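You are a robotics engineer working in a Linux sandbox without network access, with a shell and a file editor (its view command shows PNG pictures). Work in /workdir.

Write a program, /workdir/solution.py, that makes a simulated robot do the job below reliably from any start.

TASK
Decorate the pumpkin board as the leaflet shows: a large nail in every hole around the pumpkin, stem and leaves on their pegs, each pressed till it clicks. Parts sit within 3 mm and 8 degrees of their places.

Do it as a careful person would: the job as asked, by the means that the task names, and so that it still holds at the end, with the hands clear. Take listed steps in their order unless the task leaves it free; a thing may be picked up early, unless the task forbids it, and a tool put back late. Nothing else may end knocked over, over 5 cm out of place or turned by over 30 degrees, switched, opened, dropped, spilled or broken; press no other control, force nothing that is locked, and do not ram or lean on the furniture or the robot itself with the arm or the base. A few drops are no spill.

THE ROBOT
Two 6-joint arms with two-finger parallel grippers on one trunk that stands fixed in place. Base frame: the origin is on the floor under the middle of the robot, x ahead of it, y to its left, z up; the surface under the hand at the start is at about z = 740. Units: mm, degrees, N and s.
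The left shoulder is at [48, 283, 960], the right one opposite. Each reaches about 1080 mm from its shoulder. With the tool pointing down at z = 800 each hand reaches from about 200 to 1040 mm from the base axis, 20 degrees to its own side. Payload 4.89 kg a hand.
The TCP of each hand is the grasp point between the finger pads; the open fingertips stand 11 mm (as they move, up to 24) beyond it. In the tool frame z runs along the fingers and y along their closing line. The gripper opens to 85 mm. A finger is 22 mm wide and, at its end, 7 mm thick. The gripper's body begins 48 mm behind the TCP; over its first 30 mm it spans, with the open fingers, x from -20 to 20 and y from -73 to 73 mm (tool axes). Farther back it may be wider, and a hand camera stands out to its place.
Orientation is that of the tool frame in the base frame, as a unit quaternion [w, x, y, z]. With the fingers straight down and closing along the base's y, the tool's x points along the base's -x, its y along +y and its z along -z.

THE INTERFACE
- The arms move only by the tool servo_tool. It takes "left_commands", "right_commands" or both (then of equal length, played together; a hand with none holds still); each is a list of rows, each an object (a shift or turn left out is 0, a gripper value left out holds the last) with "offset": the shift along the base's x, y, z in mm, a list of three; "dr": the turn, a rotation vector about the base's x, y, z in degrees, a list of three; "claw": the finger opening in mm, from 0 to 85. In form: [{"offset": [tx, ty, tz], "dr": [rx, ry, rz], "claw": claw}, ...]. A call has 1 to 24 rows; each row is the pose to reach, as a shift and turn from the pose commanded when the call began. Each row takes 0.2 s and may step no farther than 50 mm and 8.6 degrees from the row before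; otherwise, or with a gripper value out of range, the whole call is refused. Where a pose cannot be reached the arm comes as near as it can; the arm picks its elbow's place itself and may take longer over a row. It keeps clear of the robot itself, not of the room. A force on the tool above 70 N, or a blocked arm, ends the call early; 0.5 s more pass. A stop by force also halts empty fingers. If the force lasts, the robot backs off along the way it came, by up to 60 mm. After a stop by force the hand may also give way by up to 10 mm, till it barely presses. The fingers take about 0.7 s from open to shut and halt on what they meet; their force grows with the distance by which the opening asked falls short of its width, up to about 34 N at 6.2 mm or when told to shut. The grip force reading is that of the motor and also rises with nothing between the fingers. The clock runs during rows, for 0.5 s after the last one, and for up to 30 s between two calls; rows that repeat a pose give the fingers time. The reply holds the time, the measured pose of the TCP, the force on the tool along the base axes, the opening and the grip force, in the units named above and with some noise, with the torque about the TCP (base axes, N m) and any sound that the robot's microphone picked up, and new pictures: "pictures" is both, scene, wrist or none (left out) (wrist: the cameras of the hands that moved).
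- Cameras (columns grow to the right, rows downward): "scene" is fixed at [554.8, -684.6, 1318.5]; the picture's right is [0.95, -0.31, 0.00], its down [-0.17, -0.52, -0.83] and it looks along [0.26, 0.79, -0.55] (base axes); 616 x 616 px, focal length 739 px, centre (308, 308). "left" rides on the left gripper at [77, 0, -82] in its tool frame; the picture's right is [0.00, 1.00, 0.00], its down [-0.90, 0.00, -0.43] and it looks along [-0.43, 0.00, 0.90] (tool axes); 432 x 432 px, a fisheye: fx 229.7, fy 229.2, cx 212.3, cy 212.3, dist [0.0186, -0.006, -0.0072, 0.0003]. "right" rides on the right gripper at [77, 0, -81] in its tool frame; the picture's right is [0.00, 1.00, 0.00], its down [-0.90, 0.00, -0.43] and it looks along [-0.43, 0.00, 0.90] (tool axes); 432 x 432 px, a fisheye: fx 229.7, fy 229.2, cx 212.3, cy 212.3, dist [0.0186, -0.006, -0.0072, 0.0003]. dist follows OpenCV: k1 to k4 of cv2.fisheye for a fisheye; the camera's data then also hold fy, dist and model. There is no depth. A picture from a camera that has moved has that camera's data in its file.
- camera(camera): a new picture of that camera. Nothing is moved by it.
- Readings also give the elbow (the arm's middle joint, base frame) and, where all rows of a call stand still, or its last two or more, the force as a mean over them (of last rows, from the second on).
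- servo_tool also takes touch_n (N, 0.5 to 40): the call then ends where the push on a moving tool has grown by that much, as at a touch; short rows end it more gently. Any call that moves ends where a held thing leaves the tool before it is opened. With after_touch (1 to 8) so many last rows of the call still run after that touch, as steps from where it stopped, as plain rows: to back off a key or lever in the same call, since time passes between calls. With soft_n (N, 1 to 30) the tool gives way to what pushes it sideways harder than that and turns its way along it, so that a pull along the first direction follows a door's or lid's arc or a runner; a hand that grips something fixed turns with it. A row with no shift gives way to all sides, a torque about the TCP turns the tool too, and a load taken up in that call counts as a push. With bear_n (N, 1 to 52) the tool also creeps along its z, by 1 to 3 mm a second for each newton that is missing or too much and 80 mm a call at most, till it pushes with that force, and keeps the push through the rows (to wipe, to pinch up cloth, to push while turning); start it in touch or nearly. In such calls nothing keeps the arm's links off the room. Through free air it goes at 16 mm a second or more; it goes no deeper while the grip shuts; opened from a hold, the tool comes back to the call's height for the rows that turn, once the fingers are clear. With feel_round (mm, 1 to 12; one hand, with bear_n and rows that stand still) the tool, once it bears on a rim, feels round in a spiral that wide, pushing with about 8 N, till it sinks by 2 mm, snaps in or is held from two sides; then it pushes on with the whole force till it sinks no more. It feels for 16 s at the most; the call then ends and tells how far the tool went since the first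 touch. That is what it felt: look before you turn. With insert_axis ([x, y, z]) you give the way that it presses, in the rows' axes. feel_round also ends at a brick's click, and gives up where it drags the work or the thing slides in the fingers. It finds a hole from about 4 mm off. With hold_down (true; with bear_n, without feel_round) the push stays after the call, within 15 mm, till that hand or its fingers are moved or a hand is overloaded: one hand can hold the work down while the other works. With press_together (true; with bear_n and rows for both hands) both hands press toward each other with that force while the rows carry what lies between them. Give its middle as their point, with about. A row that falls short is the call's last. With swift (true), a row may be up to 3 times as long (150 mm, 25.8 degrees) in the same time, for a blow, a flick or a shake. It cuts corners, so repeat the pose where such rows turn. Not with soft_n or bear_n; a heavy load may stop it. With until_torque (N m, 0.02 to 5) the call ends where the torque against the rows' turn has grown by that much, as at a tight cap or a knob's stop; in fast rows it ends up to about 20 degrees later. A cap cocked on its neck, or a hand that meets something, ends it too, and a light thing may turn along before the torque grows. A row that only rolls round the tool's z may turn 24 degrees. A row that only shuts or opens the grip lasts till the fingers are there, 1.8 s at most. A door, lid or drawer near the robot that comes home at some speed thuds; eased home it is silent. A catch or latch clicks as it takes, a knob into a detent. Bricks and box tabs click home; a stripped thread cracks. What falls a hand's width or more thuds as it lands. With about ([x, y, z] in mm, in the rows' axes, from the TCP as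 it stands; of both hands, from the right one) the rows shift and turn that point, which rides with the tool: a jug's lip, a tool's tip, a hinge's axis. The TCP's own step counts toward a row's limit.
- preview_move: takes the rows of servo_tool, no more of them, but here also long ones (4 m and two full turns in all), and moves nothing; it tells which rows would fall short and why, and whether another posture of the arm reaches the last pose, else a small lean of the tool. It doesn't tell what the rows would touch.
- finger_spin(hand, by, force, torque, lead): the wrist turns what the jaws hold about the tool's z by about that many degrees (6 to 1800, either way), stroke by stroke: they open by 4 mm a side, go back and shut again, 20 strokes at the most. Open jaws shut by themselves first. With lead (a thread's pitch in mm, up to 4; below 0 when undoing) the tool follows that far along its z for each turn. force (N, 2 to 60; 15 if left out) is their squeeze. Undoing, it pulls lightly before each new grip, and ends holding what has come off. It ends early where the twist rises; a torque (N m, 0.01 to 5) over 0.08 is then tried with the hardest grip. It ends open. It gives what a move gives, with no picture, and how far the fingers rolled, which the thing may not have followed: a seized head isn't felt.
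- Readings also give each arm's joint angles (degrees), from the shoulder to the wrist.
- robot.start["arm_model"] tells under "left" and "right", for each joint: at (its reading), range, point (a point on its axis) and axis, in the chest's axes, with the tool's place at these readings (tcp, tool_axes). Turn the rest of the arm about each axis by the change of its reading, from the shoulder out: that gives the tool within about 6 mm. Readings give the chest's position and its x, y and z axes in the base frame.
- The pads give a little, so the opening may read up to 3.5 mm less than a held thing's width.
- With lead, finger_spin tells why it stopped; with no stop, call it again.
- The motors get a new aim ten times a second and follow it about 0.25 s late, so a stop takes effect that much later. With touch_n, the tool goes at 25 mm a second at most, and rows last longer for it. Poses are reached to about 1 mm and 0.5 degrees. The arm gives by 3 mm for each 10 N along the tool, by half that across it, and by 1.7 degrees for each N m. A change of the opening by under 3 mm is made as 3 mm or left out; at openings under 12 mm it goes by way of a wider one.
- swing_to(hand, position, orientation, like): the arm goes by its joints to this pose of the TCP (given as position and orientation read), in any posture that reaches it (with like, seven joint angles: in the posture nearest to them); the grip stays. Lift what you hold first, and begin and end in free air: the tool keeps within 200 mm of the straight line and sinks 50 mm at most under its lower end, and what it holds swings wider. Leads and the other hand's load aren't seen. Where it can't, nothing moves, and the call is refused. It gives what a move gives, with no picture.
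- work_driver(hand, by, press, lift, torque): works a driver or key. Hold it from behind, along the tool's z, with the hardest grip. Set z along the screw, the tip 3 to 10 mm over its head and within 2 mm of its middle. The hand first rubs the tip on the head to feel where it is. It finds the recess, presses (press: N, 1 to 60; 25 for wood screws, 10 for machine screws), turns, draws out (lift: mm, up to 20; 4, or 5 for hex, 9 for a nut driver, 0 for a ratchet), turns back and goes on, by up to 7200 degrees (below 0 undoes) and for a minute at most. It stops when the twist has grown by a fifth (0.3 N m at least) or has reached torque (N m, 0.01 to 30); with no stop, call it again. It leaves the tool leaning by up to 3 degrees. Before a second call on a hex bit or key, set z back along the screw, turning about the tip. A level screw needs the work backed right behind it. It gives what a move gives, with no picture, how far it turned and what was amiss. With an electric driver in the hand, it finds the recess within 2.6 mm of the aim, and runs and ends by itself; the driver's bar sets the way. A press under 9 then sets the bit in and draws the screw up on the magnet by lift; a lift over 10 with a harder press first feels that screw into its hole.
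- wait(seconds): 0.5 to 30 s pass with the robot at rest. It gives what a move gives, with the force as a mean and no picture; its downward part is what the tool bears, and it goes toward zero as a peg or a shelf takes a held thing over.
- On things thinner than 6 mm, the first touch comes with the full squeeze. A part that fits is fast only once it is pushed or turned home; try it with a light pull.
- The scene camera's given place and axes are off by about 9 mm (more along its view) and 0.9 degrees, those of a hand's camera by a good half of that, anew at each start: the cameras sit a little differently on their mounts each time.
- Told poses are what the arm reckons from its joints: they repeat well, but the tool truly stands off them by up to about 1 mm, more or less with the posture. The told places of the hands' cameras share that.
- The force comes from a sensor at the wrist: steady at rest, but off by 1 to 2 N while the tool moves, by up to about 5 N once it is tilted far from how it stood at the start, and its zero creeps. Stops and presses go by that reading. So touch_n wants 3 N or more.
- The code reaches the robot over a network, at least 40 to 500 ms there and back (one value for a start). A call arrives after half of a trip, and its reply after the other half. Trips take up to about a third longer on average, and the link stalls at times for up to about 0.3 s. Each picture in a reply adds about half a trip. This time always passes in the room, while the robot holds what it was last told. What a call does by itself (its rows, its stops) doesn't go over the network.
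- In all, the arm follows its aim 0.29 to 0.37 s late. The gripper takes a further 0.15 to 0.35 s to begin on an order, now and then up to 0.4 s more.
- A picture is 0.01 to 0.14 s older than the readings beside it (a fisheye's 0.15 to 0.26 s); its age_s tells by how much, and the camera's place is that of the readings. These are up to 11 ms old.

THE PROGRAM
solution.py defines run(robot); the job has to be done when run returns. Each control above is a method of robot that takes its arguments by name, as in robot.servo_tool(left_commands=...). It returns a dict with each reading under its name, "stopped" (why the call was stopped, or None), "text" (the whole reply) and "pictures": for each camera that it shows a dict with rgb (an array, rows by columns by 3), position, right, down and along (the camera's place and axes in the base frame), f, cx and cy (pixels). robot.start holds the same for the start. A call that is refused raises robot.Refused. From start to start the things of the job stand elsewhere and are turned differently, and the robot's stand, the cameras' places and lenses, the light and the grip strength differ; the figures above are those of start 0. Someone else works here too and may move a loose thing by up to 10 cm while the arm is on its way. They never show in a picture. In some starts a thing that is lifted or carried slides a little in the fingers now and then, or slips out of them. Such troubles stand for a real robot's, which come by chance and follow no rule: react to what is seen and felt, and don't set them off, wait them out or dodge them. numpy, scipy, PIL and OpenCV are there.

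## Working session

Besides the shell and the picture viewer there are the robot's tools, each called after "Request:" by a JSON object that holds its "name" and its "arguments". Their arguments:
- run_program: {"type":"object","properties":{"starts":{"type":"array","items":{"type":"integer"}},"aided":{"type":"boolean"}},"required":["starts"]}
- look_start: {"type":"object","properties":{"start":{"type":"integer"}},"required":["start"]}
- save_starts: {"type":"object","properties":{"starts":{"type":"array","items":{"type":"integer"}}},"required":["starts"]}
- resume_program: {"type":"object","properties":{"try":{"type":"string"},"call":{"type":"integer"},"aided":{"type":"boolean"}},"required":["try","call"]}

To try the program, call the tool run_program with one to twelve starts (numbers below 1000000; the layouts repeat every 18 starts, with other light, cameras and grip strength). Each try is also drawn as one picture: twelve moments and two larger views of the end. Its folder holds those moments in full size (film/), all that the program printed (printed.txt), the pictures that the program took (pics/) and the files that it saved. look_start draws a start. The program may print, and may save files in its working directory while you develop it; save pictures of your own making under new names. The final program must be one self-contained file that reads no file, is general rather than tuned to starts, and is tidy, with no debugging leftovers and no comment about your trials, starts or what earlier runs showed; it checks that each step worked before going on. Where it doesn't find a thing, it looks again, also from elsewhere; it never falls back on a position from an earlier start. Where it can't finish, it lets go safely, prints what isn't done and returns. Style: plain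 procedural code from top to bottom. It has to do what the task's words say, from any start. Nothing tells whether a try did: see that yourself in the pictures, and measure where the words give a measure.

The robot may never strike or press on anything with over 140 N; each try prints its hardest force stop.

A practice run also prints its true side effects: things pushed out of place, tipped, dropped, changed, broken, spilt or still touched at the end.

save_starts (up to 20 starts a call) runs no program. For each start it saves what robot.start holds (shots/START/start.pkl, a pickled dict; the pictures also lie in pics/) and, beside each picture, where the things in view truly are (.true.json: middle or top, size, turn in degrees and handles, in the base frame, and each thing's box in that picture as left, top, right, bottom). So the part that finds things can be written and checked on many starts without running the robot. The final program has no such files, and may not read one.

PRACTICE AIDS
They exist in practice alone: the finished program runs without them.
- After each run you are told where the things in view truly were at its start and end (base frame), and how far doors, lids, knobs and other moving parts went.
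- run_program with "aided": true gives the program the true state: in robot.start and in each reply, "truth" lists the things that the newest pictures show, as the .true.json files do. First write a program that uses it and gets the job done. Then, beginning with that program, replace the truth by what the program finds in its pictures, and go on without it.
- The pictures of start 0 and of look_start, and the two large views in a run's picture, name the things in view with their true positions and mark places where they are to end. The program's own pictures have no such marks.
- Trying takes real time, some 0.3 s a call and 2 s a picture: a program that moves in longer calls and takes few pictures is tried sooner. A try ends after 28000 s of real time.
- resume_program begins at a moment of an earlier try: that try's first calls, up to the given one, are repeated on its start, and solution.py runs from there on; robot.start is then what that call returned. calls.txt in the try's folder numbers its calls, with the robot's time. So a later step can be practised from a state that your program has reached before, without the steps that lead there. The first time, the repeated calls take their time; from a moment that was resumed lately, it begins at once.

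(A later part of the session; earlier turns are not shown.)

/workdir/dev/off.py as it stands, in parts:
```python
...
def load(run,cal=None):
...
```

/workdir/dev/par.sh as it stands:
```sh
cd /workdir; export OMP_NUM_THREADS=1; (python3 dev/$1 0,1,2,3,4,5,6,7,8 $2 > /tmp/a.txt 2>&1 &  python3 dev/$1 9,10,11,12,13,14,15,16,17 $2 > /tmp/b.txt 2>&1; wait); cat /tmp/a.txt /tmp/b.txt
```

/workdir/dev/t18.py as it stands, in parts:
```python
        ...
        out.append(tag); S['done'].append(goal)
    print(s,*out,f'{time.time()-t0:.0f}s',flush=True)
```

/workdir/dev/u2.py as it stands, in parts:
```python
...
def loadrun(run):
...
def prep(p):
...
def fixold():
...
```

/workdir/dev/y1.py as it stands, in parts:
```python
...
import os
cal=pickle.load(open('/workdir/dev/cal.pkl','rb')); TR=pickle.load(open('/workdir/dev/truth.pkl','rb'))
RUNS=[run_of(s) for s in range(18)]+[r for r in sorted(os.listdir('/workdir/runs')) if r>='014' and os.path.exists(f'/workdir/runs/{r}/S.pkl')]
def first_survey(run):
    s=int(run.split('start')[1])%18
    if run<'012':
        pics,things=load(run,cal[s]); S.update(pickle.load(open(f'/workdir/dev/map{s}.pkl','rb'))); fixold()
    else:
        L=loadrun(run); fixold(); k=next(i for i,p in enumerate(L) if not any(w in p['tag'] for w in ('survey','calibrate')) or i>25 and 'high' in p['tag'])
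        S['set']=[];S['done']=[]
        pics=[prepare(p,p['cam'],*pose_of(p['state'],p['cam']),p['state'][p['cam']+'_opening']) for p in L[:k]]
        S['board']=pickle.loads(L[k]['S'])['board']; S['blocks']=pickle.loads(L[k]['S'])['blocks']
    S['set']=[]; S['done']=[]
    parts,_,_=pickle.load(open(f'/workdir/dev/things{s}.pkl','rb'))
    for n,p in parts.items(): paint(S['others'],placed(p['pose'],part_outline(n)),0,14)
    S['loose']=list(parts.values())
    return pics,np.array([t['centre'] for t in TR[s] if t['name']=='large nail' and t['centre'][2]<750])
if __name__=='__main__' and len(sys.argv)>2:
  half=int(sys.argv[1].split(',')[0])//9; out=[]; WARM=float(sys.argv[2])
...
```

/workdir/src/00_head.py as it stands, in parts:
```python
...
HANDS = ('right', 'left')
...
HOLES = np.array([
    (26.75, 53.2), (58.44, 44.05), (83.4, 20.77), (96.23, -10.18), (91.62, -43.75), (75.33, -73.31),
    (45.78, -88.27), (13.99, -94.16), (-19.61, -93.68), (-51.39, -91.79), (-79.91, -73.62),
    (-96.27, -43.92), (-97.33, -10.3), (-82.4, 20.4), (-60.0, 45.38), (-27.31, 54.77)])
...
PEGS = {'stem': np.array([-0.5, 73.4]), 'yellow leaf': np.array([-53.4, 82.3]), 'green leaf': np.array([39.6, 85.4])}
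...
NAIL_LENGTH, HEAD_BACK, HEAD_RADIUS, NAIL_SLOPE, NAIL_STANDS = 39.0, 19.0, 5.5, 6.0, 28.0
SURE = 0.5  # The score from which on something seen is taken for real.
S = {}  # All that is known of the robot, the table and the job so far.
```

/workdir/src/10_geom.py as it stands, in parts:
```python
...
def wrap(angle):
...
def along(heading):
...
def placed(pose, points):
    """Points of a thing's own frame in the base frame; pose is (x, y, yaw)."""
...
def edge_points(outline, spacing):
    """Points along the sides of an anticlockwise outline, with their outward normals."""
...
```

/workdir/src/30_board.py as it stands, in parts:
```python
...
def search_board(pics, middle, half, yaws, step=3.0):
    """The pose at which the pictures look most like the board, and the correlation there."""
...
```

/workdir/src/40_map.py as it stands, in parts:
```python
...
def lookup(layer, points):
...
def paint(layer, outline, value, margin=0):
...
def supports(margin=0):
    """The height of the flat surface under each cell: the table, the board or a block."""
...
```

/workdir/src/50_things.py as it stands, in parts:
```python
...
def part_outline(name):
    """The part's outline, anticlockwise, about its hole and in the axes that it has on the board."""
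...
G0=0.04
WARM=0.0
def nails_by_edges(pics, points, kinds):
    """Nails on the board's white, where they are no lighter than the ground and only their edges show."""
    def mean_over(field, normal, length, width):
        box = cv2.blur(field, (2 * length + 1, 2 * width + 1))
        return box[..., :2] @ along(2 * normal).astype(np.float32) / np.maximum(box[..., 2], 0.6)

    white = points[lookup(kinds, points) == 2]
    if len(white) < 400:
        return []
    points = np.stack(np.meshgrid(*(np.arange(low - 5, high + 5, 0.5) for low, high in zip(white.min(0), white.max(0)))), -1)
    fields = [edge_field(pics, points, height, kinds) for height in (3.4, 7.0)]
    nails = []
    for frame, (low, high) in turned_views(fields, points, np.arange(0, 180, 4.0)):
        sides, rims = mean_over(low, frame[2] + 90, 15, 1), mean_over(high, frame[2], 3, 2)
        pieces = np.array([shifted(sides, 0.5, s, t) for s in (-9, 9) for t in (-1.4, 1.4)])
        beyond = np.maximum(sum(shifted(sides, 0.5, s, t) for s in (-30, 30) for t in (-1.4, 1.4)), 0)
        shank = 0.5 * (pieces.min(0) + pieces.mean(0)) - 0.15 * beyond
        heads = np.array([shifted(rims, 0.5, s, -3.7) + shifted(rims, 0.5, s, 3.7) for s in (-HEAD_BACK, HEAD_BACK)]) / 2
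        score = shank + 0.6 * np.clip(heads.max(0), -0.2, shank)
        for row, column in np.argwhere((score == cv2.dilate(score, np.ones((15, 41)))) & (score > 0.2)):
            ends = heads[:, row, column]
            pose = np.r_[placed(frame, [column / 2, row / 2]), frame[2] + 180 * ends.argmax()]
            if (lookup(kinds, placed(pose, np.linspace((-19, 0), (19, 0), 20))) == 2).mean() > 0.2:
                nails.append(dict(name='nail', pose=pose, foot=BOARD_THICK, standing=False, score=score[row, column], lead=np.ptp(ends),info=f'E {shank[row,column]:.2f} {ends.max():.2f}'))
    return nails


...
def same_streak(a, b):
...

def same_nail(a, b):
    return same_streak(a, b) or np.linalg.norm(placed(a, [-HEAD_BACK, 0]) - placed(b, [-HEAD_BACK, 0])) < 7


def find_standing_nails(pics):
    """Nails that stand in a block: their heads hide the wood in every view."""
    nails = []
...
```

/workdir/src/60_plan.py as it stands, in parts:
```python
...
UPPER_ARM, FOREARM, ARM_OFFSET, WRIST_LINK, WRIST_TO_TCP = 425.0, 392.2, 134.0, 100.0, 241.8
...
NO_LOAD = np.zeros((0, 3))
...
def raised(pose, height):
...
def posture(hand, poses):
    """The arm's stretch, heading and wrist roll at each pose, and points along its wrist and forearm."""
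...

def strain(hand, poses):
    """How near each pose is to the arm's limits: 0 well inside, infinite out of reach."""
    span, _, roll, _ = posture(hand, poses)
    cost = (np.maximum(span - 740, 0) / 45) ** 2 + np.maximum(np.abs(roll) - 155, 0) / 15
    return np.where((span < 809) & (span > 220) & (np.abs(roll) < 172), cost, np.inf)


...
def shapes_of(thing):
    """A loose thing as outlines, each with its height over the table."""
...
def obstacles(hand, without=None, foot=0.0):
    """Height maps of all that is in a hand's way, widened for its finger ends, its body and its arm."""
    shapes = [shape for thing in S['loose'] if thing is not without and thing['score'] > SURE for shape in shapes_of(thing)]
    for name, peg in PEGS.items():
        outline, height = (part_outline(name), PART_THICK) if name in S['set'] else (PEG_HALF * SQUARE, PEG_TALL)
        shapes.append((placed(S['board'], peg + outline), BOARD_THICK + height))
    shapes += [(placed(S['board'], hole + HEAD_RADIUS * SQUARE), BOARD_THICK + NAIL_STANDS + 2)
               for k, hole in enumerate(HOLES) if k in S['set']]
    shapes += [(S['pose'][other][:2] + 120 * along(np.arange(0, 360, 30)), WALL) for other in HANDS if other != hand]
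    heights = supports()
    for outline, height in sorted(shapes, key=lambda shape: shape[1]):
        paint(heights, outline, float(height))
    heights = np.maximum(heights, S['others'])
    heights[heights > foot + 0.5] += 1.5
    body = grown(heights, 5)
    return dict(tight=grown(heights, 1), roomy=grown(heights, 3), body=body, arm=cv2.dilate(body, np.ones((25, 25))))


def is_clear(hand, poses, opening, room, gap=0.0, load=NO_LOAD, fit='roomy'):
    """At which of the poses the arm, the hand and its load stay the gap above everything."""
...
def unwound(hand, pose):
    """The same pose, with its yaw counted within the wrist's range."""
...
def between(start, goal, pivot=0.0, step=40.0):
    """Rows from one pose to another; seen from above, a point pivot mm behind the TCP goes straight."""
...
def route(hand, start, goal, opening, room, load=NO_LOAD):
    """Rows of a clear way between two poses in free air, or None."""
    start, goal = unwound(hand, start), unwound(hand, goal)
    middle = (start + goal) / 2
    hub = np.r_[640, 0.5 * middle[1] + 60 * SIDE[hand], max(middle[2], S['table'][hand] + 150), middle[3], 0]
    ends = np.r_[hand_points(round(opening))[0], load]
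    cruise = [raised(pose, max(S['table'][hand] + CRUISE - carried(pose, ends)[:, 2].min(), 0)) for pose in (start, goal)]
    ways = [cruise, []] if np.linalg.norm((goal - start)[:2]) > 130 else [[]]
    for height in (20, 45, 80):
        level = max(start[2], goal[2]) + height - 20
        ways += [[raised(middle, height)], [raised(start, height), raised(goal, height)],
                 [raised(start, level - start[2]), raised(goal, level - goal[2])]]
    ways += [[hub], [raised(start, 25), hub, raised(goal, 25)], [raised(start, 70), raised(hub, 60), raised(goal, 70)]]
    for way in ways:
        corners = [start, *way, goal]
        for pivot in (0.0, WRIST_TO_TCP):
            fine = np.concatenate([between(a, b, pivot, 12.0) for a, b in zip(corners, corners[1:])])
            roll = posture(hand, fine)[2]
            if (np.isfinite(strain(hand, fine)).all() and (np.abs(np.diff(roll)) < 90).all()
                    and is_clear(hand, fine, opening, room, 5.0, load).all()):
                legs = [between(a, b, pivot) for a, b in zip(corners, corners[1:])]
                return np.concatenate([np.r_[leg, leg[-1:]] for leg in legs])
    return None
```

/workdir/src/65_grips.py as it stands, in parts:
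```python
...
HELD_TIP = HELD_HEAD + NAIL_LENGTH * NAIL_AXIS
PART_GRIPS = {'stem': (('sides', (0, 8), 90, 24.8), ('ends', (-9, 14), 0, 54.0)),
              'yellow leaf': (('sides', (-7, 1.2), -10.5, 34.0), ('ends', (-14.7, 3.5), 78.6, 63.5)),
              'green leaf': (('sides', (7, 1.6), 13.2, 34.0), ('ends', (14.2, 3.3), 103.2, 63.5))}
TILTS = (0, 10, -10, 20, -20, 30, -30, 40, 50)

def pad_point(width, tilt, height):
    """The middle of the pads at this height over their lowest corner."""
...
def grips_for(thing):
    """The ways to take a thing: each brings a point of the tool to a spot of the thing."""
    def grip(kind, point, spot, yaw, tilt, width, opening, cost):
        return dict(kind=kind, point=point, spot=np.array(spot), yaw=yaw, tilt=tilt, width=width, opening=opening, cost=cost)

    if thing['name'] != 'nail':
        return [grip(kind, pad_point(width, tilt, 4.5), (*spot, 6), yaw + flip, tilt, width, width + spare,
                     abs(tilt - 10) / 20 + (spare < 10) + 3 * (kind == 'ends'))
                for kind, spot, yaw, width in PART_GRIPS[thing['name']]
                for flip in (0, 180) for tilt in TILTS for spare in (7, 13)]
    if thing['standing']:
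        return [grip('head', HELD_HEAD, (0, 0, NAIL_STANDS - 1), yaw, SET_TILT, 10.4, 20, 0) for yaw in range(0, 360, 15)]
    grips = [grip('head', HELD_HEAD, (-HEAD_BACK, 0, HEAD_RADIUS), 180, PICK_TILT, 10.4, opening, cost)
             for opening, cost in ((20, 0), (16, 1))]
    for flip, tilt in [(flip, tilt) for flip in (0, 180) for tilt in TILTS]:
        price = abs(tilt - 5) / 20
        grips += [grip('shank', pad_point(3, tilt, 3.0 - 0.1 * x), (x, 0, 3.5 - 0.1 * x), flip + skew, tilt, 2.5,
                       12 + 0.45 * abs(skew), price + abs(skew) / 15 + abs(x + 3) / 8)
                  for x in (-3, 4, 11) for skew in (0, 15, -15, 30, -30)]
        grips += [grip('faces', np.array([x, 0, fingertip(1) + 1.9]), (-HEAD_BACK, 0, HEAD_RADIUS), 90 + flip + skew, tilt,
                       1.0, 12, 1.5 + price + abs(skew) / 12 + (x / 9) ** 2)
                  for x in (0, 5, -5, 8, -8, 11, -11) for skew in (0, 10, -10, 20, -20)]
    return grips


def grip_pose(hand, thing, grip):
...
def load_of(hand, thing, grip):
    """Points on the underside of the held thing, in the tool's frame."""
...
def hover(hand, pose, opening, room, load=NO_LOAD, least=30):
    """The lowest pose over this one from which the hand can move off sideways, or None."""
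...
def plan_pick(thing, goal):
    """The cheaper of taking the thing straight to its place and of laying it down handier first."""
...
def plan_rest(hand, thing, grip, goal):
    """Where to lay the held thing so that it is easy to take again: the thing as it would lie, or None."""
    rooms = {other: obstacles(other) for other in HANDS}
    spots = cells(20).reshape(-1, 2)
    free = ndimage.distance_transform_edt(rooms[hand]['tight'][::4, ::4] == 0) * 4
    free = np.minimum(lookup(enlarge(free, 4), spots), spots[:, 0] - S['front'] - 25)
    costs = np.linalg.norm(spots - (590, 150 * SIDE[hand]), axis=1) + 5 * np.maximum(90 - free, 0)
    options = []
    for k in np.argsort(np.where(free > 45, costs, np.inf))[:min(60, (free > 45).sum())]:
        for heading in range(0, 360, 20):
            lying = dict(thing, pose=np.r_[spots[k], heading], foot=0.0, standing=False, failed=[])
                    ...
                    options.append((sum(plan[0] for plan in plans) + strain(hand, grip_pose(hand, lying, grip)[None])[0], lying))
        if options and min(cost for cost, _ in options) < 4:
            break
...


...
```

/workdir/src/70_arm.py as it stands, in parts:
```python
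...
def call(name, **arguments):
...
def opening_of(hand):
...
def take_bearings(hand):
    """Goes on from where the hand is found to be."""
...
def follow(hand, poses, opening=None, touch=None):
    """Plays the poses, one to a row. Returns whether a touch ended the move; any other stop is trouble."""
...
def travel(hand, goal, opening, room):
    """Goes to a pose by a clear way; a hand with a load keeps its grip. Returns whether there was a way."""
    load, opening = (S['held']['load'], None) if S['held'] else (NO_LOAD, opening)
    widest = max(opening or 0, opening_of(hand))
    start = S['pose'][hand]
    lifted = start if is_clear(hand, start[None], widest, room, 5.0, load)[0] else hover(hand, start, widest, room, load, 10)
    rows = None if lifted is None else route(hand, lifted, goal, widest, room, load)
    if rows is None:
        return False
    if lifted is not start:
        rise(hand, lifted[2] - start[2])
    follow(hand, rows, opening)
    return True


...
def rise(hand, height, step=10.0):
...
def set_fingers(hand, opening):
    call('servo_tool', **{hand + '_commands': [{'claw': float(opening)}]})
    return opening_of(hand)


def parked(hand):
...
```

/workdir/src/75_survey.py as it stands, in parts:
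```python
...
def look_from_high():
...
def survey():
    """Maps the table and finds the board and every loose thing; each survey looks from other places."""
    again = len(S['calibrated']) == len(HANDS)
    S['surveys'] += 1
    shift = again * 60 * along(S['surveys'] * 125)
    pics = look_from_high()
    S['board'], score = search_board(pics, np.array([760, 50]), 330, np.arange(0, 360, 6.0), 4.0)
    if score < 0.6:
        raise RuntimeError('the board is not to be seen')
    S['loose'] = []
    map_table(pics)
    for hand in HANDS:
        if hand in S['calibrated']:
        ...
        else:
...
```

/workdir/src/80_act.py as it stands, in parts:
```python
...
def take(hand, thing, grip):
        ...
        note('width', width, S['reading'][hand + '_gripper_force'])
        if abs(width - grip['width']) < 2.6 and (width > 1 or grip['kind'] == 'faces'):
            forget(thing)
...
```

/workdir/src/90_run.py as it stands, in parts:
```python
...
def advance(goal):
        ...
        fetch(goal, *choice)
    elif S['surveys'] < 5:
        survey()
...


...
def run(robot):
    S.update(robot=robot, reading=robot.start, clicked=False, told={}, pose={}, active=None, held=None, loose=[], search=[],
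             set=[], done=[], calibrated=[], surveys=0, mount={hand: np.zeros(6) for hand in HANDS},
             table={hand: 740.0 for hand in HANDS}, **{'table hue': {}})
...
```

View /workdir/v/warm1.0.png

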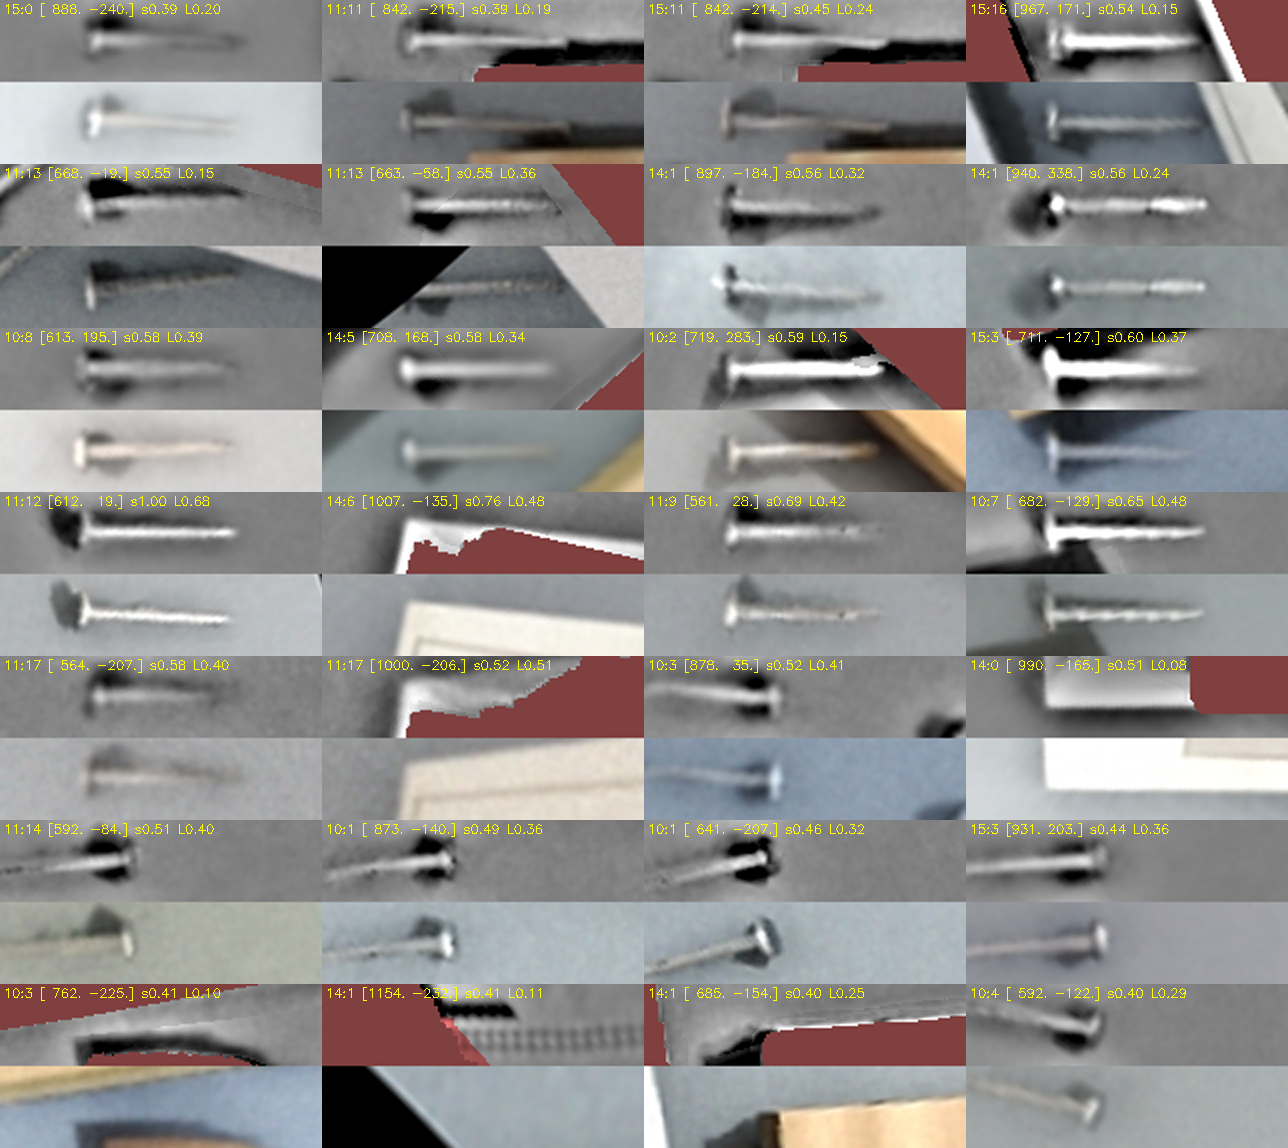

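```bash
cd /workdir; cat > dev/ed.py <<'EOF'
def sub(f,a,b):
    p='/workdir/src/'+f; s=open(p).read(); assert s.count(a)>=1,(f,a); open(p,'w').write(s.replace(a,b))
EOF
python3 - <<'EOF'
exec(open('/workdir/dev/ed.py').read())
sub('50_things.py','''def same_nail(a, b):
    return same_streak(a, b) or np.linalg.norm(placed(a, [-HEAD_BACK, 0]) - placed(b, [-HEAD_BACK, 0])) < 7
''','''def same_nail(a, b):
    """Whether two poses lie on one streak, share their head, or overlap at their upper ends."""
    upper = np.linspace((-HEAD_BACK, 0), (5, 0), 13)
    gaps = np.linalg.norm(placed(a, upper)[:, None] - placed(b, upper), axis=-1)
    return same_streak(a, b) or gaps[0, 0] < 7 or gaps.min() < 3
''')
sub('50_things.py',"G0=0.04\nWARM=0.0\n","WARM=1.5\n")
sub('50_things.py',"G0 ** 2","0.04 ** 2")
sub('50_things.py',"score = shank + 0.6 * np.clip(heads.max(0), -0.2, shank)","score = shank + 0.6 * np.clip(heads.max(0), -0.2, shank) - 0.08")
sub('50_things.py',"(score > 0.2)):","(score > 0.15)):")
sub('60_plan.py',"""    shapes = [shape for thing in S['loose'] if thing is not without and thing['score'] > SURE for shape in shapes_of(thing)]
""","""    things = [thing for thing in S['loose'] if thing is not without and thing['score'] > SURE + 0.04 * len(thing['failed'])]
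    shapes = [shape for thing in things for shape in shapes_of(thing)]
""")
sub('65_grips.py',"""        return [grip(kind, pad_point(width, tilt, 4.5), (*spot, 6), yaw + flip, tilt, width, width + spare,
                     abs(tilt - 10) / 20 + (spare < 10) + 3 * (kind == 'ends'))
                for kind, spot, yaw, width in PART_GRIPS[thing['name']]
                for flip in (0, 180) for tilt in TILTS for spare in (7, 13)]
""","""        (spot, yaw, width), ends = PART_GRIPS[thing['name']]
        ways = [('sides', spot, yaw, width), ('ends', *ends)] + [('askew', spot, yaw + skew, width + 5) for skew in (22, -22)]
        return [grip(kind, pad_point(width, tilt, 4.5), (*spot, 6), yaw + flip, tilt, width, width + spare,
                     abs(tilt - 10) / 20 + (spare < 10) + 3 * (kind != 'sides'))
                for kind, spot, yaw, width in ways for flip in (0, 180) for tilt in TILTS for spare in (7, 13)]
""")
sub('65_grips.py',"""PART_GRIPS = {'stem': (('sides', (0, 8), 90, 24.8), ('ends', (-9, 14), 0, 54.0)),
              'yellow leaf': (('sides', (-7, 1.2), -10.5, 34.0), ('ends', (-14.7, 3.5), 78.6, 63.5)),
              'green leaf': (('sides', (7, 1.6), 13.2, 34.0), ('ends', (14.2, 3.3), 103.2, 63.5))}
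""","""# Spot, yaw and width of each part's grip across its sides and across its ends.
PART_GRIPS = {'stem': (((0, 8), 90, 24.8), ((-9, 14), 0, 54.0)),
              'yellow leaf': (((-7, 1.2), -10.5, 34.0), ((-14.7, 3.5), 78.6, 63.5)),
              'green leaf': (((7, 1.6), 13.2, 34.0), ((14.2, 3.3), 103.2, 63.5))}
""")
sub('80_act.py',"abs(width - grip['width']) < 2.6 and","abs(width - grip['width']) < (7.5 if grip['kind'] == 'askew' else 2.6) and")
sub('70_arm.py','''    load, opening = (S['held']['load'], None) if S['held'] else (NO_LOAD, opening)
    widest = max(opening or 0, opening_of(hand))
    start = S['pose'][hand]
    lifted = start if is_clear(hand, start[None], widest, room, 5.0, load)[0] else hover(hand, start, widest, room, load, 10)
    rows = None if lifted is None else route(hand, lifted, goal, widest, room, load)
    if rows is None:
        return False
    if lifted is not start:
        rise(hand, lifted[2] - start[2])
    follow(hand, rows, opening)
    return True
''','''    load, opening = (S['held']['load'], opening_of(hand)) if S['held'] else (NO_LOAD, opening)
    lifts = np.array([0, 10, 22, 38, 70])
    starts = np.array([raised(S['pose'][hand], lift) for lift in lifts])
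    free = np.isfinite(strain(hand, starts))
    for width in np.linspace(opening_of(hand), opening, 1 + int(abs(opening - opening_of(hand)) // 10) + 1):
        free &= is_clear(hand, starts, width, room, 5.0, load)
    rows = route(hand, starts[free.argmax()], goal, opening, room, load) if free.any() else None
    if rows is None:
        return False
    if not free[0]:
        rise(hand, lifts[free.argmax()])
    if abs(opening - opening_of(hand)) > 1.5:
        set_fingers(hand, opening)
    follow(hand, rows)
    return True
''')
sub('70_arm.py',"1 + int(abs(opening - opening_of(hand)) // 10) + 1)","2 + int(abs(opening - opening_of(hand)) / 10))")
sub('70_arm.py','''    call('servo_tool', **{hand + '_commands': [{'claw': float(opening)}]})
    return''','''    if call('servo_tool', **{hand + '_commands': [{'claw': float(opening)}]})['stopped']:
        take_bearings(hand)
    return''')
sub('75_survey.py','''    again = len(S['calibrated']) == len(HANDS)
    S['surveys'] += 1
    shift = again * 60 * along(S['surveys'] * 125)
    pics = look_from_high()
    S['board'], score = search_board(pics, np.array([760, 50]), 330, np.arange(0, 360, 6.0), 4.0)
    if score < 0.6:
        raise RuntimeError('the board is not to be seen')
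''','''    again = len(S['calibrated']) == len(HANDS)
    S['surveys'].append(len(S['set']))
    shift = again * 60 * along(len(S['surveys']) * 125)
    pics = look_from_high()
    if not S['set']:
        S['board'], score = search_board(pics, np.array([760, 50]), 330, np.arange(0, 360, 6.0), 4.0)
        if score < 0.6:
            raise RuntimeError('the board is not to be seen')
''')
sub('90_run.py',"elif S['surveys'] < 5:","elif S['surveys'].count(len(S['set'])) < 3:")
sub('90_run.py',"surveys=0,","surveys=[],")
EOF
grep -n "stopped" runs/015_start6/notes.txt | cut -c1-250 | head; grep -n "'stopped'\]" src/*; 
cat > dev/x4.py <<'EOF'
exec(open('/workdir/dev/u2.py').read())
L=loadrun('015_start0')
p=[p for p in L if p['n']<=327][-1]; prep(p); print(p['n'])
S['pose']={h:parked(h) for h in HANDS}; S['active']='right'
t=min(S['loose'],key=lambda t:np.linalg.norm(t['pose'][:2]-(962,107))); t['pose']=np.array([962.49, 107.89, 193.1 ]); t['failed']=[]
c,h,g,d=plan_pick(t,1); print(c,h,g,d)
room=obstacles(h,t,0); pose=grip_pose(h,t,g); load=load_of(h,t,g); over=hover(h,pose,g['opening'],room,load); print(pose,over,posture(h,over[None])[:3])
S['loose']=[u for u in S['loose'] if u is not t]
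r=plan_rest(h,t,g,1); print(r); goal=raised(grip_pose(h,r,g),35); room=obstacles(h); print(goal,posture(h,goal[None])[:3],unwound(h,goal),unwound(h,over))
print(route(h,over,goal,3,room,load) is not None, is_clear(h,np.array([over,goal]),3,room,5.0,load))
EOF
python3 dev/x4.py
```

```text
300:963 t2376 TEXT heard: snap stopped in row 21 (left hand): the force on the tool changed by as much as was asked; the commanded pose now lies on the row's line, as far along as the tool got
335:1067 t2647 TEXT stops so far: 1, the hardest at 70 N stopped in row 1 (left hand): the force on the tool passed its limit at 70 N (the readings are from after the stop); the commanded pose is now the measured one
345:1076 t2671 TEXT stops so far: 1, the hardest at 70 N stopped in row 12 (left hand): the force on the tool changed by as much as was asked; the commanded pose now lies on the row's line, as far along as the tool got
364:1092 t2716 TEXT stops so far: 1, the hardest at 70 N stopped in row 12 (left hand): the force on the tool changed by as much as was asked; the commanded pose now lies on the row's line, as far along as the tool got
374:1100 t2738 TEXT stops so far: 1, the hardest at 70 N stopped in row 15 (left hand): the force on the tool changed by as much as was asked; the commanded pose now lies on the row's line, as far along as the tool got
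379:1105 t2748 TEXT stops so far: 1, the hardest at 70 N stopped in row 10 (left hand): the force on the tool changed by as much as was asked; the commanded pose now lies on the row's line, as far along as the tool got
383:1108 t2755 TEXT stops so far: 1, the hardest at 70 N stopped in row 13 (left hand): the force on the tool changed by as much as was asked; the commanded pose now lies on the row's line, as far along as the tool got
413:1133 t2818 TEXT stops so far: 1, the hardest at 70 N stopped in row 12 (left hand): the force on the tool changed by as much as was asked; the commanded pose now lies on the row's line, as far along as the tool got
421:1139 t2834 TEXT stops so far: 1, the hardest at 70 N stopped in row 12 (left hand): the force on the tool changed by as much as was asked; the commanded pose now lies on the row's line, as far along as the tool got
432:1149 t2858 TEXT stops so far: 1, the hardest at 70 N stopped in row 12 (left hand): the force on the tool changed by as much as was asked; the commanded pose now lies on the row's line, as far along as the tool got
src/70_arm.py:67:        if not touched and (reply['stopped'] or 'stopped in row' in reply['text'] or 'out of reach' in reply['text']):
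src/70_arm.py:116:    if call('servo_tool', **{hand + '_commands': [{'claw': float(opening)}]})['stopped']:
324
9.396544914804007 left {'kind': 'shank', 'point': array([-7.7 ,  0.  , 22.46]), 'spot': array([-3. ,  0. ,  3.8]), 'yaw': 0, 'tilt': 30, 'width': 2.5, 'opening': 12.0, 'cost': 1.25} False
[960.97 107.54 766.43 193.1   30.  ] [960.97 107.54 796.43 193.1   30.  ] (array([754.19]), array([-14.43]), array([155.71]))
{'name': 'nail', 'pose': array([540., 140.,  80.]), 'foot': 0.0, 'standing': False, 'score': np.float64(0.6241923584105203), 'lead': np.float64(0.23971622941644105), 'failed': []}
[540.27 141.54 801.43  80.    30.  ] (array([412.99]), array([-2.88]), array([-81.79])) [540.27 141.54 801.43  80.    30.  ] [ 960.97  107.54  796.43 -166.9    30.  ]
True [ True  True]
```

```bash
cd /workdir; sed -i "s/^c,h,g,d=plan_pick(t,1); print(c,h,g,d)/h='right'; g=[g for g in grips_for(t) if g['kind']=='shank' and g['tilt']==40 and g['yaw']==0][0]/" dev/x4.py; cat >> dev/x4.py <<'EOF'
a,b=unwound(h,over),unwound(h,goal)
for piv in (0,WRIST_TO_TCP):
    f=between(a,b,piv,12.0); sp,hd,ro,_=posture(h,f); print(sp[::5].round(),ro[::5].round()); print(is_clear(h,f,3,room,5.0,load).astype(int))
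EOF
python3 dev/x4.py
```

```text
324
[957.8  106.8  765.37 193.1   40.  ] [957.8  106.8  795.37 193.1   40.  ] (array([807.53]), array([24.74]), array([-171.03]))
{'name': 'nail', 'pose': array([ 520., -160.,  220.]), 'foot': 0.0, 'standing': False, 'score': np.float64(0.6241923584105203), 'lead': np.float64(0.23971622941644105), 'failed': []}
[ 516.31 -163.09  800.37  220.     40.  ] (array([266.]), array([3.85]), array([150.77])) [ 516.31 -163.09  800.37 -140.     40.  ] [957.8  106.8  795.37 193.1   40.  ]
True [ True  True]
[803. 805. 838. 878. 877. 819. 706. 553. 394. 281.] [-165. -127.  -82.  -43.  -16.    7.   30.   60.  100.  143.]
[1 1 0 0 0 0 0 0 0 0 0 1 1 1 1 1 1 1 1 1 1 1 1 1 1 0 1 1 1 1 1 1 1 1 1 1 1 0 0 0 0 0 0 0 0 0 1]
[804. 786. 766. 746. 726. 705. 685. 666. 650. 636. 623. 612. 601. 589. 576. 562. 547. 531. 514. 496. 477. 457. 436. 414. 392. 372. 352. 335. 320. 307. 294. 282. 269.] [-169. -161. -153. -144. -134. -123. -111.  -99.  -86.  -73.  -61.  -50.  -39.  -30.  -22.  -14.   -6.    1.    9.   17.   25.   33.   42.   52.   63.   75.   87.   99.  111.  122.  132.  141.  149.]
[1 1 1 1 1 1 1 1 0 0 0 0 0 0 0 0 0 0 0 0 0 0 0 0 1 1 1 1 1 1 1 1 1 1 1 1 1 1 1 1 1 1 1 1 1 1 1 1 1 1 1 1 1 1 1 1 1 1 1 1 1 1 1 1 1 1 1 1 1 1 1 1 1 1 1 1 1 1 1 1 1 1 1 1 1 1 1 1 1 1 1 1 1 1 1 1 1 1 1
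 1 1 1 1 1 1 1 1 1 1 0 0 0 0 0 0 0 0 0 0 0 0 0 0 0 0 0 0 0 0 0 0 0 0 0 0 0 0 0 0 0 0 0 0 0 1 1 1 1 1 1 1 1 1 1 1 1 1 1 1 1 1 1]
```

```bash
cd /workdir; python3 - <<'EOF'
import pickle
s=pickle.load(open('/workdir/shots/0/start.pkl','rb'))
for h in ('left','right'):
    m=s['arm_model'][h]; print([j['range'] for j in (m['joints'] if 'joints' in m else m)] )
EOF
grep -h "out of reach\|leant" runs/01[2-5]*/notes.txt | cut -c1-220 | head
```

```text
83 t164 TEXT the left forearm leant on something, up to 27 N
85 t168 TEXT the left forearm leant on something, up to 18 N
89 t174 TEXT the left forearm leant on something, up to 38 N stops so far: 1 stopped in row 8 (left hand): the arm was blocked (forearm on something outside); the commanded pose is now the measured oneTraceback (most recent call last):
  File "<stdin>", line 4, in <module>
TypeError: string indices must be integers, not 'str'
```

```bash
cd /workdir; python3 - <<'EOF'
import pickle
s=pickle.load(open('/workdir/shots/0/start.pkl','rb'))
m=s['arm_model']['right']; print({k:(v if k in('range','at') else '..') for k,v in m.items()})
EOF
grep -l "leant" runs/01[2-5]*/notes.txt
```

```text
{'at': [7.24, 23.93, 0.0, 84.93, 108.89, 90.01, 7.23], 'range': [[-170.0, 170.0], [-95.0, 112.0], [0.0, 0.0], [2.0, 164.0], [-66.0, 273.0], [-170.0, 170.0], [-175.0, 175.0]], 'point': '..', 'axis': '..', 'slides': '..', 'tcp': '..', 'tool_axes': '..'}
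runs/014_start1/notes.txt
```

```bash
cd /workdir; python3 - <<'EOF'
exec(open('/workdir/dev/ed.py').read())
sub('60_plan.py',"def strain(hand, poses):","def strain(hand, poses, slack=0.0):")
sub('60_plan.py',"(span < 809) & (span > 220) & (np.abs(roll) < 172)","(span < 809 + slack) & (span > 220 - slack) & (np.abs(roll) < 171 + slack)")
sub('60_plan.py',"if (np.isfinite(strain(hand, fine)).all()","if (np.isfinite(strain(hand, fine, 2.5)).all()")
sub('70_arm.py',"free = np.isfinite(strain(hand, starts))","free = np.isfinite(strain(hand, starts, 2.5))")
EOF
cat > dev/z1.py <<'EOF'
# Monte Carlo: things moved by up to 10 cm; nails dropped on the decorated board
exec(open('/workdir/dev/u2.py').read())
TR=pickle.load(open('/workdir/dev/truth.pkl','rb'))
PARK={h:parked(h) for h in HANDS}
def setup(s):
    S.update(pickle.load(open(f'/workdir/dev/map{s}.pkl','rb'))); fixold(); S['others']=S['others'].astype(np.float32)
    parts,N,St=pickle.load(open(f'/workdir/dev/things{s}.pkl','rb'))
    for n,p in parts.items(): paint(S['others'],placed(p['pose'],part_outline(n)),0,14)
    T=[t for t in TR[s] if t['name']=='large nail']
    N=[n for n in N if min(np.linalg.norm(n['pose'][:2]-t['centre'][:2]) for t in T)<7 or n['score']>0.55]
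    S['loose']=[dict(t,failed=[],score=1.0,standing=t.get('standing',False)) for t in list(parts.values())+N+St]; S['done']=[]; S['set']=[]; S['pose']=dict(PARK); S['active']='right'
def fits(t,foot):
    room=obstacles('left',t,foot)['tight']
    return all((lookup(room,np.r_[o,edge_points(o,2)[0]] if i==0 else np.r_[o,edge_points(o,2)[0]]) <= foot+0.1).all() and (lookup(supports(),o)==foot).all() for i,(o,_) in enumerate(shapes_of(t)))
def full(t,goal):
    plan=plan_pick(t,goal)
    if plan is None: return 'NONE'
    c,h,g,d=plan; room=obstacles(h,t,t['foot']); load=load_of(h,t,g)
    a=hover(h,grip_pose(h,t,g),g['opening'],room,load)
    keep=S['loose']; S['loose']=[u for u in keep if u is not t]; room=obstacles(h); tag=''
    if route(h,PARK[h],a,g['opening'],room) is None: tag+='!R0'
    if not d:
        r=plan_rest(h,t,g,goal)
        if r is None: tag+='!B'
        elif route(h,a,raised(grip_pose(h,r,g),35),g['width'],room,load) is None: tag+='!R1'
    S['loose']=keep
    return tag or ('ok' if d else 'ok*')
if __name__=='__main__' and len(sys.argv)>2:
  for s in map(int,sys.argv[1].split(',')):
    setup(s); rng=np.random.default_rng(s); out=[]; t0=time.time()
    if sys.argv[2]=='move':
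      for k in range(12):
        t=S['loose'][k%3] if k<9 else S['loose'][rng.integers(3,len(S['loose']))]; old=t['pose']
        for _ in range(50):
            t['pose']=old+np.r_[rng.uniform(40,100)*along(rng.uniform(0,360)),rng.uniform(-30,30)]
            if t['pose'][0]>S['front']+30 and fits(t,0): break
        r=full(t,t['name'] if t['name'] in PEGS else 0); out.append(r if r.startswith('ok') else f"{r}:{t['name'][:2]}{t['pose'].round().tolist()}"); t['pose']=old
    else:
      S['loose']=[]
      for k in range(10):
        n=rng.integers(0,16); S['set']=list(PEGS)+list(range(n)); 
        for _ in range(200):
            at=HOLES[n]+rng.normal(0,25,2) if k%2 else rng.uniform(-120,120,2)
            t=dict(name='nail',pose=np.r_[placed(S['board'],at),rng.uniform(0,360)],foot=18.,standing=False,score=1.,failed=[]); S['loose']=[t]
            if fits(t,18.): break
        r=full(t,n); out.append(r if r.startswith('ok') else f"{r}:{n}{np.r_[at,wrap(t['pose'][2]-S['board'][2])].round().tolist()}")
    print(s,sum(o=='ok' for o in out),sum(o=='ok*' for o in out),*[o for o in out if not o.startswith('ok')],f'{time.time()-t0:.0f}s',flush=True)
EOF
time bash dev/par.sh z1.py move
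```

```text
0 6 6 6s
1 10 2 3s
2 6 4 NONE:st[1028.0, -278.0, 337.0] NONE:st[991.0, -297.0, 337.0] 4s
3 9 2 NONE:st[852.0, -230.0, 102.0] 4s
4 6 6 123s
5 8 1 NONE:st[1068.0, -348.0, 44.0] NONE:st[1102.0, -276.0, 67.0] NONE:st[1078.0, -304.0, 17.0] 3s
6 5 5 NONE:st[1020.0, -214.0, 174.0] NONE:gr[848.0, 221.0, 44.0] 5s
7 5 6 NONE:ye[961.0, 182.0, 88.0] 6s
8 8 4 4s
9 9 2 NONE:ye[661.0, 115.0, 117.0] 35s
10 9 3 4s
11 6 6 32s
12 8 3 NONE:st[999.0, -226.0, 49.0] 4s
13 6 5 NONE:st[970.0, -173.0, 190.0] 64s
14 6 5 NONE:st[920.0, -352.0, 87.0] 5s
15 8 2 NONE:st[962.0, -402.0, 340.0] NONE:st[949.0, -424.0, 370.0] 4s
16 11 1 3s
17 8 4 30s
real	3m0.756s
user	5m31.583s
sys	0m5.147s
```

```bash
cd /workdir; python3 - <<'EOF'
import glob,re,numpy as np
for f in sorted(glob.glob('runs/01[2-5]*/notes.txt')):
    for l in open(f):
        m=re.search(r'look (\w+(?: leaf)?) \[([^\]]*)\] ([\d.]+) -> \(array\(\[([^\]]*)\]\), ([\d.]+)',l)
        if m:
            a=np.array(m[2].split(),float); b=np.array(m[4].replace(',',' ').split(),float)
            if np.linalg.norm(a[:2]-b[:2])>6 and float(m[3])>0.6 and float(m[5])>0.6 and (m[1]!='nail' or float(m[3])!=1.0): print(f[5:17],l.split()[0],m[1],a,b)
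EOF
grep -n -i "moved\|someone" runs/015_start11/printed.txt runs/015_start11/calls.txt | head -5
```

```text
015_start11/ 177 yellow leaf [942.34 224.66 280.88] [982.46 262.56 282.77]
```

```bash
cd /workdir; python3 - <<'EOF'
exec(open('/workdir/dev/ed.py').read())
sub('65_grips.py',"""        (spot, yaw, width), ends = PART_GRIPS[thing['name']]
        ways = [('sides', spot, yaw, width), ('ends', *ends)] + [('askew', spot, yaw + skew, width + 5) for skew in (22, -22)]
        return [grip(kind, pad_point(width, tilt, 4.5), (*spot, 6), yaw + flip, tilt, width, width + spare,
                     abs(tilt - 10) / 20 + (spare < 10) + 3 * (kind != 'sides'))
                for kind, spot, yaw, width in ways for flip in (0, 180) for tilt in TILTS for spare in (7, 13)]
""","""        middle, heading, width = PART_GRIPS[thing['name']]
        ways = [('sides', middle, heading, width, 0)]
        for skew in range(-75, 91, 15):
            x, y = placed(np.r_[0, 0, -heading - skew], part_outline(thing['name'])).T
            spot = placed(np.r_[0, 0, heading + skew], (x.mean(), (y.min() + y.max()) / 2))
            ways.append(('askew', spot, heading + skew, np.ptp(y), 2.5 + abs(np.sin(np.radians(2 * skew))) + abs(skew) / 90))
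        return [grip(kind, pad_point(width, tilt, 4.5), (*spot, 6), yaw + flip, tilt, width, span + spare,
                     price + abs(tilt - 10) / 20 + (spare < 10))
                for kind, spot, yaw, span, price in ways for flip in (0, 180) for tilt in TILTS for spare in (7, 13)]
""")
sub('65_grips.py',"""# Spot, yaw and width of each part's grip across its sides and across its ends.
PART_GRIPS = {'stem': (((0, 8), 90, 24.8), ((-9, 14), 0, 54.0)),
              'yellow leaf': (((-7, 1.2), -10.5, 34.0), ((-14.7, 3.5), 78.6, 63.5)),
              'green leaf': (((7, 1.6), 13.2, 34.0), ((14.2, 3.3), 103.2, 63.5))}
""","""# Spot, yaw and width of the grip across each part's sides.
PART_GRIPS = {'stem': ((0, 8), 90, 24.8), 'yellow leaf': ((-7, 1.2), -10.5, 34.0), 'green leaf': ((7, 1.6), 13.2, 34.0)}
""")
sub('80_act.py',"""        if abs(width - grip['width']) < (7.5 if grip['kind'] == 'askew' else 2.6) and (width > 1 or grip['kind'] == 'faces'):
""","""        as_planned = width > 8 if grip['kind'] == 'askew' else abs(width - grip['width']) < 2.6
        if as_planned and (width > 1 or grip['kind'] == 'faces'):
""")
sub('65_grips.py',"for x in (-3, 4, 11) for skew","for x in (-3, 4, 11, 18) for skew")
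EOF
time bash dev/par.sh z1.py move;  time bash dev/par.sh z1.py drop
```

```text
0 6 6 7s
1 10 2 3s
2 6 5 NONE:st[1028.0, -278.0, 337.0] 5s
3 9 3 4s
4 6 6 150s
5 8 3 NONE:st[1102.0, -276.0, 67.0] 4s
6 5 7 7s
7 5 7 7s
8 8 4 4s
9 9 3 43s
10 9 3 4s
11 6 6 42s
12 8 4 5s
13 6 5 NONE:st[970.0, -173.0, 190.0] 75s
14 6 6 6s
15 8 4 5s
16 11 1 3s
17 8 4 40s
0 3 7 5s
1 5 5 4s
2 4 6 5s
3 6 4 3s
4 3 7 5s
5 3 7 5s
6 4 6 5s
7 2 8 5s
8 3 7 6s
9 4 6 5s
10 4 6 5s
11 3 6 NONE:15[-71.0, 13.0, -96.0] 6s
12 4 6 4s
13 1 9 6s
14 4 6 4s
15 5 5 4s
16 3 7 5s
17 3 7 5s
real	3m43.146s
user	6m48.970s
sys	0m4.307s

real	0m44.946s
user	1m23.102s
sys	0m4.184s
```

```bash
cd /workdir; python3 - <<'EOF'
exec(open('/workdir/dev/ed.py').read())
sub('65_grips.py',"""    for k in np.argsort(np.where(free > 45, costs, np.inf))[:min(60, (free > 45).sum())]:
""","""    for tried, k in enumerate(np.argsort(np.where(free > 45, costs, np.inf))[:min(60, (free > 45).sum())]):
""")
sub('65_grips.py',"for cost, _ in options) < 4:","for cost, _ in options) < 4 + tried:")
EOF
rm -f /tmp/al?.pkl; bash dev/par.sh w10.py; python3 dev/w11.py; cp v/a.png v/b.png; rm -f /tmp/al?.pkl; bash dev/par.sh y1.py 1.5; python3 dev/y2.py
```

```text
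pos [0.0, 0.53, 0.56, 0.6, 0.64, 0.72, 0.74, 0.74, 0.75, 0.76, 0.79, 0.8, 0.8, 0.82, 0.83, 0.84, 0.84, 0.85, 0.87, 0.88, 0.88, 0.89, 0.89, 0.9, 0.91, 0.91, 0.92, 0.92, 0.93, 0.93, 0.94, 0.95, 0.95, 0.95, 0.95, 0.95, 0.96, 0.96, 0.99, 1.01, 1.01, 1.02, 1.03, 1.05, 1.08]
neg [0.53, 0.51, 0.51, 0.5, 0.49, 0.49, 0.49, 0.48, 0.48, 0.45, 0.43, 0.43, 0.42, 0.41, 0.41, 0.41, 0.41, 0.41, 0.4, 0.4, 0.4, 0.4, 0.39, 0.38, 0.38]
d [1.1 1.1 1.6 1.7 1.8 1.8 1.8 3.6]
Still running in the background as job /tmp/bash_jobs.1000/be44ff358392 (pid 32108).
```

```bash
cd /workdir; tail -3 /tmp/bash_jobs.1000/be44ff358392/stdout
```

```text
458 pos [0.46, 0.48, 0.51, 0.53, 0.54, 0.57, 0.57, 0.58, 0.59, 0.6, 0.61, 0.62, 0.63, 0.63, 0.63, 0.64, 0.64, 0.64, 0.65, 0.66, 0.66, 0.66, 0.66, 0.66] 0.92
neg [1.02, 0.77, 0.73, 0.67, 0.58, 0.53, 0.53, 0.5, 0.4, 0.4, 0.4, 0.39, 0.39, 0.39, 0.39, 0.38, 0.38, 0.38, 0.37, 0.37, 0.36, 0.35, 0.35, 0.35] 65
d [0.82 1.43 1.88] lead [0.25 0.31 0.36 0.43 0.51]
```

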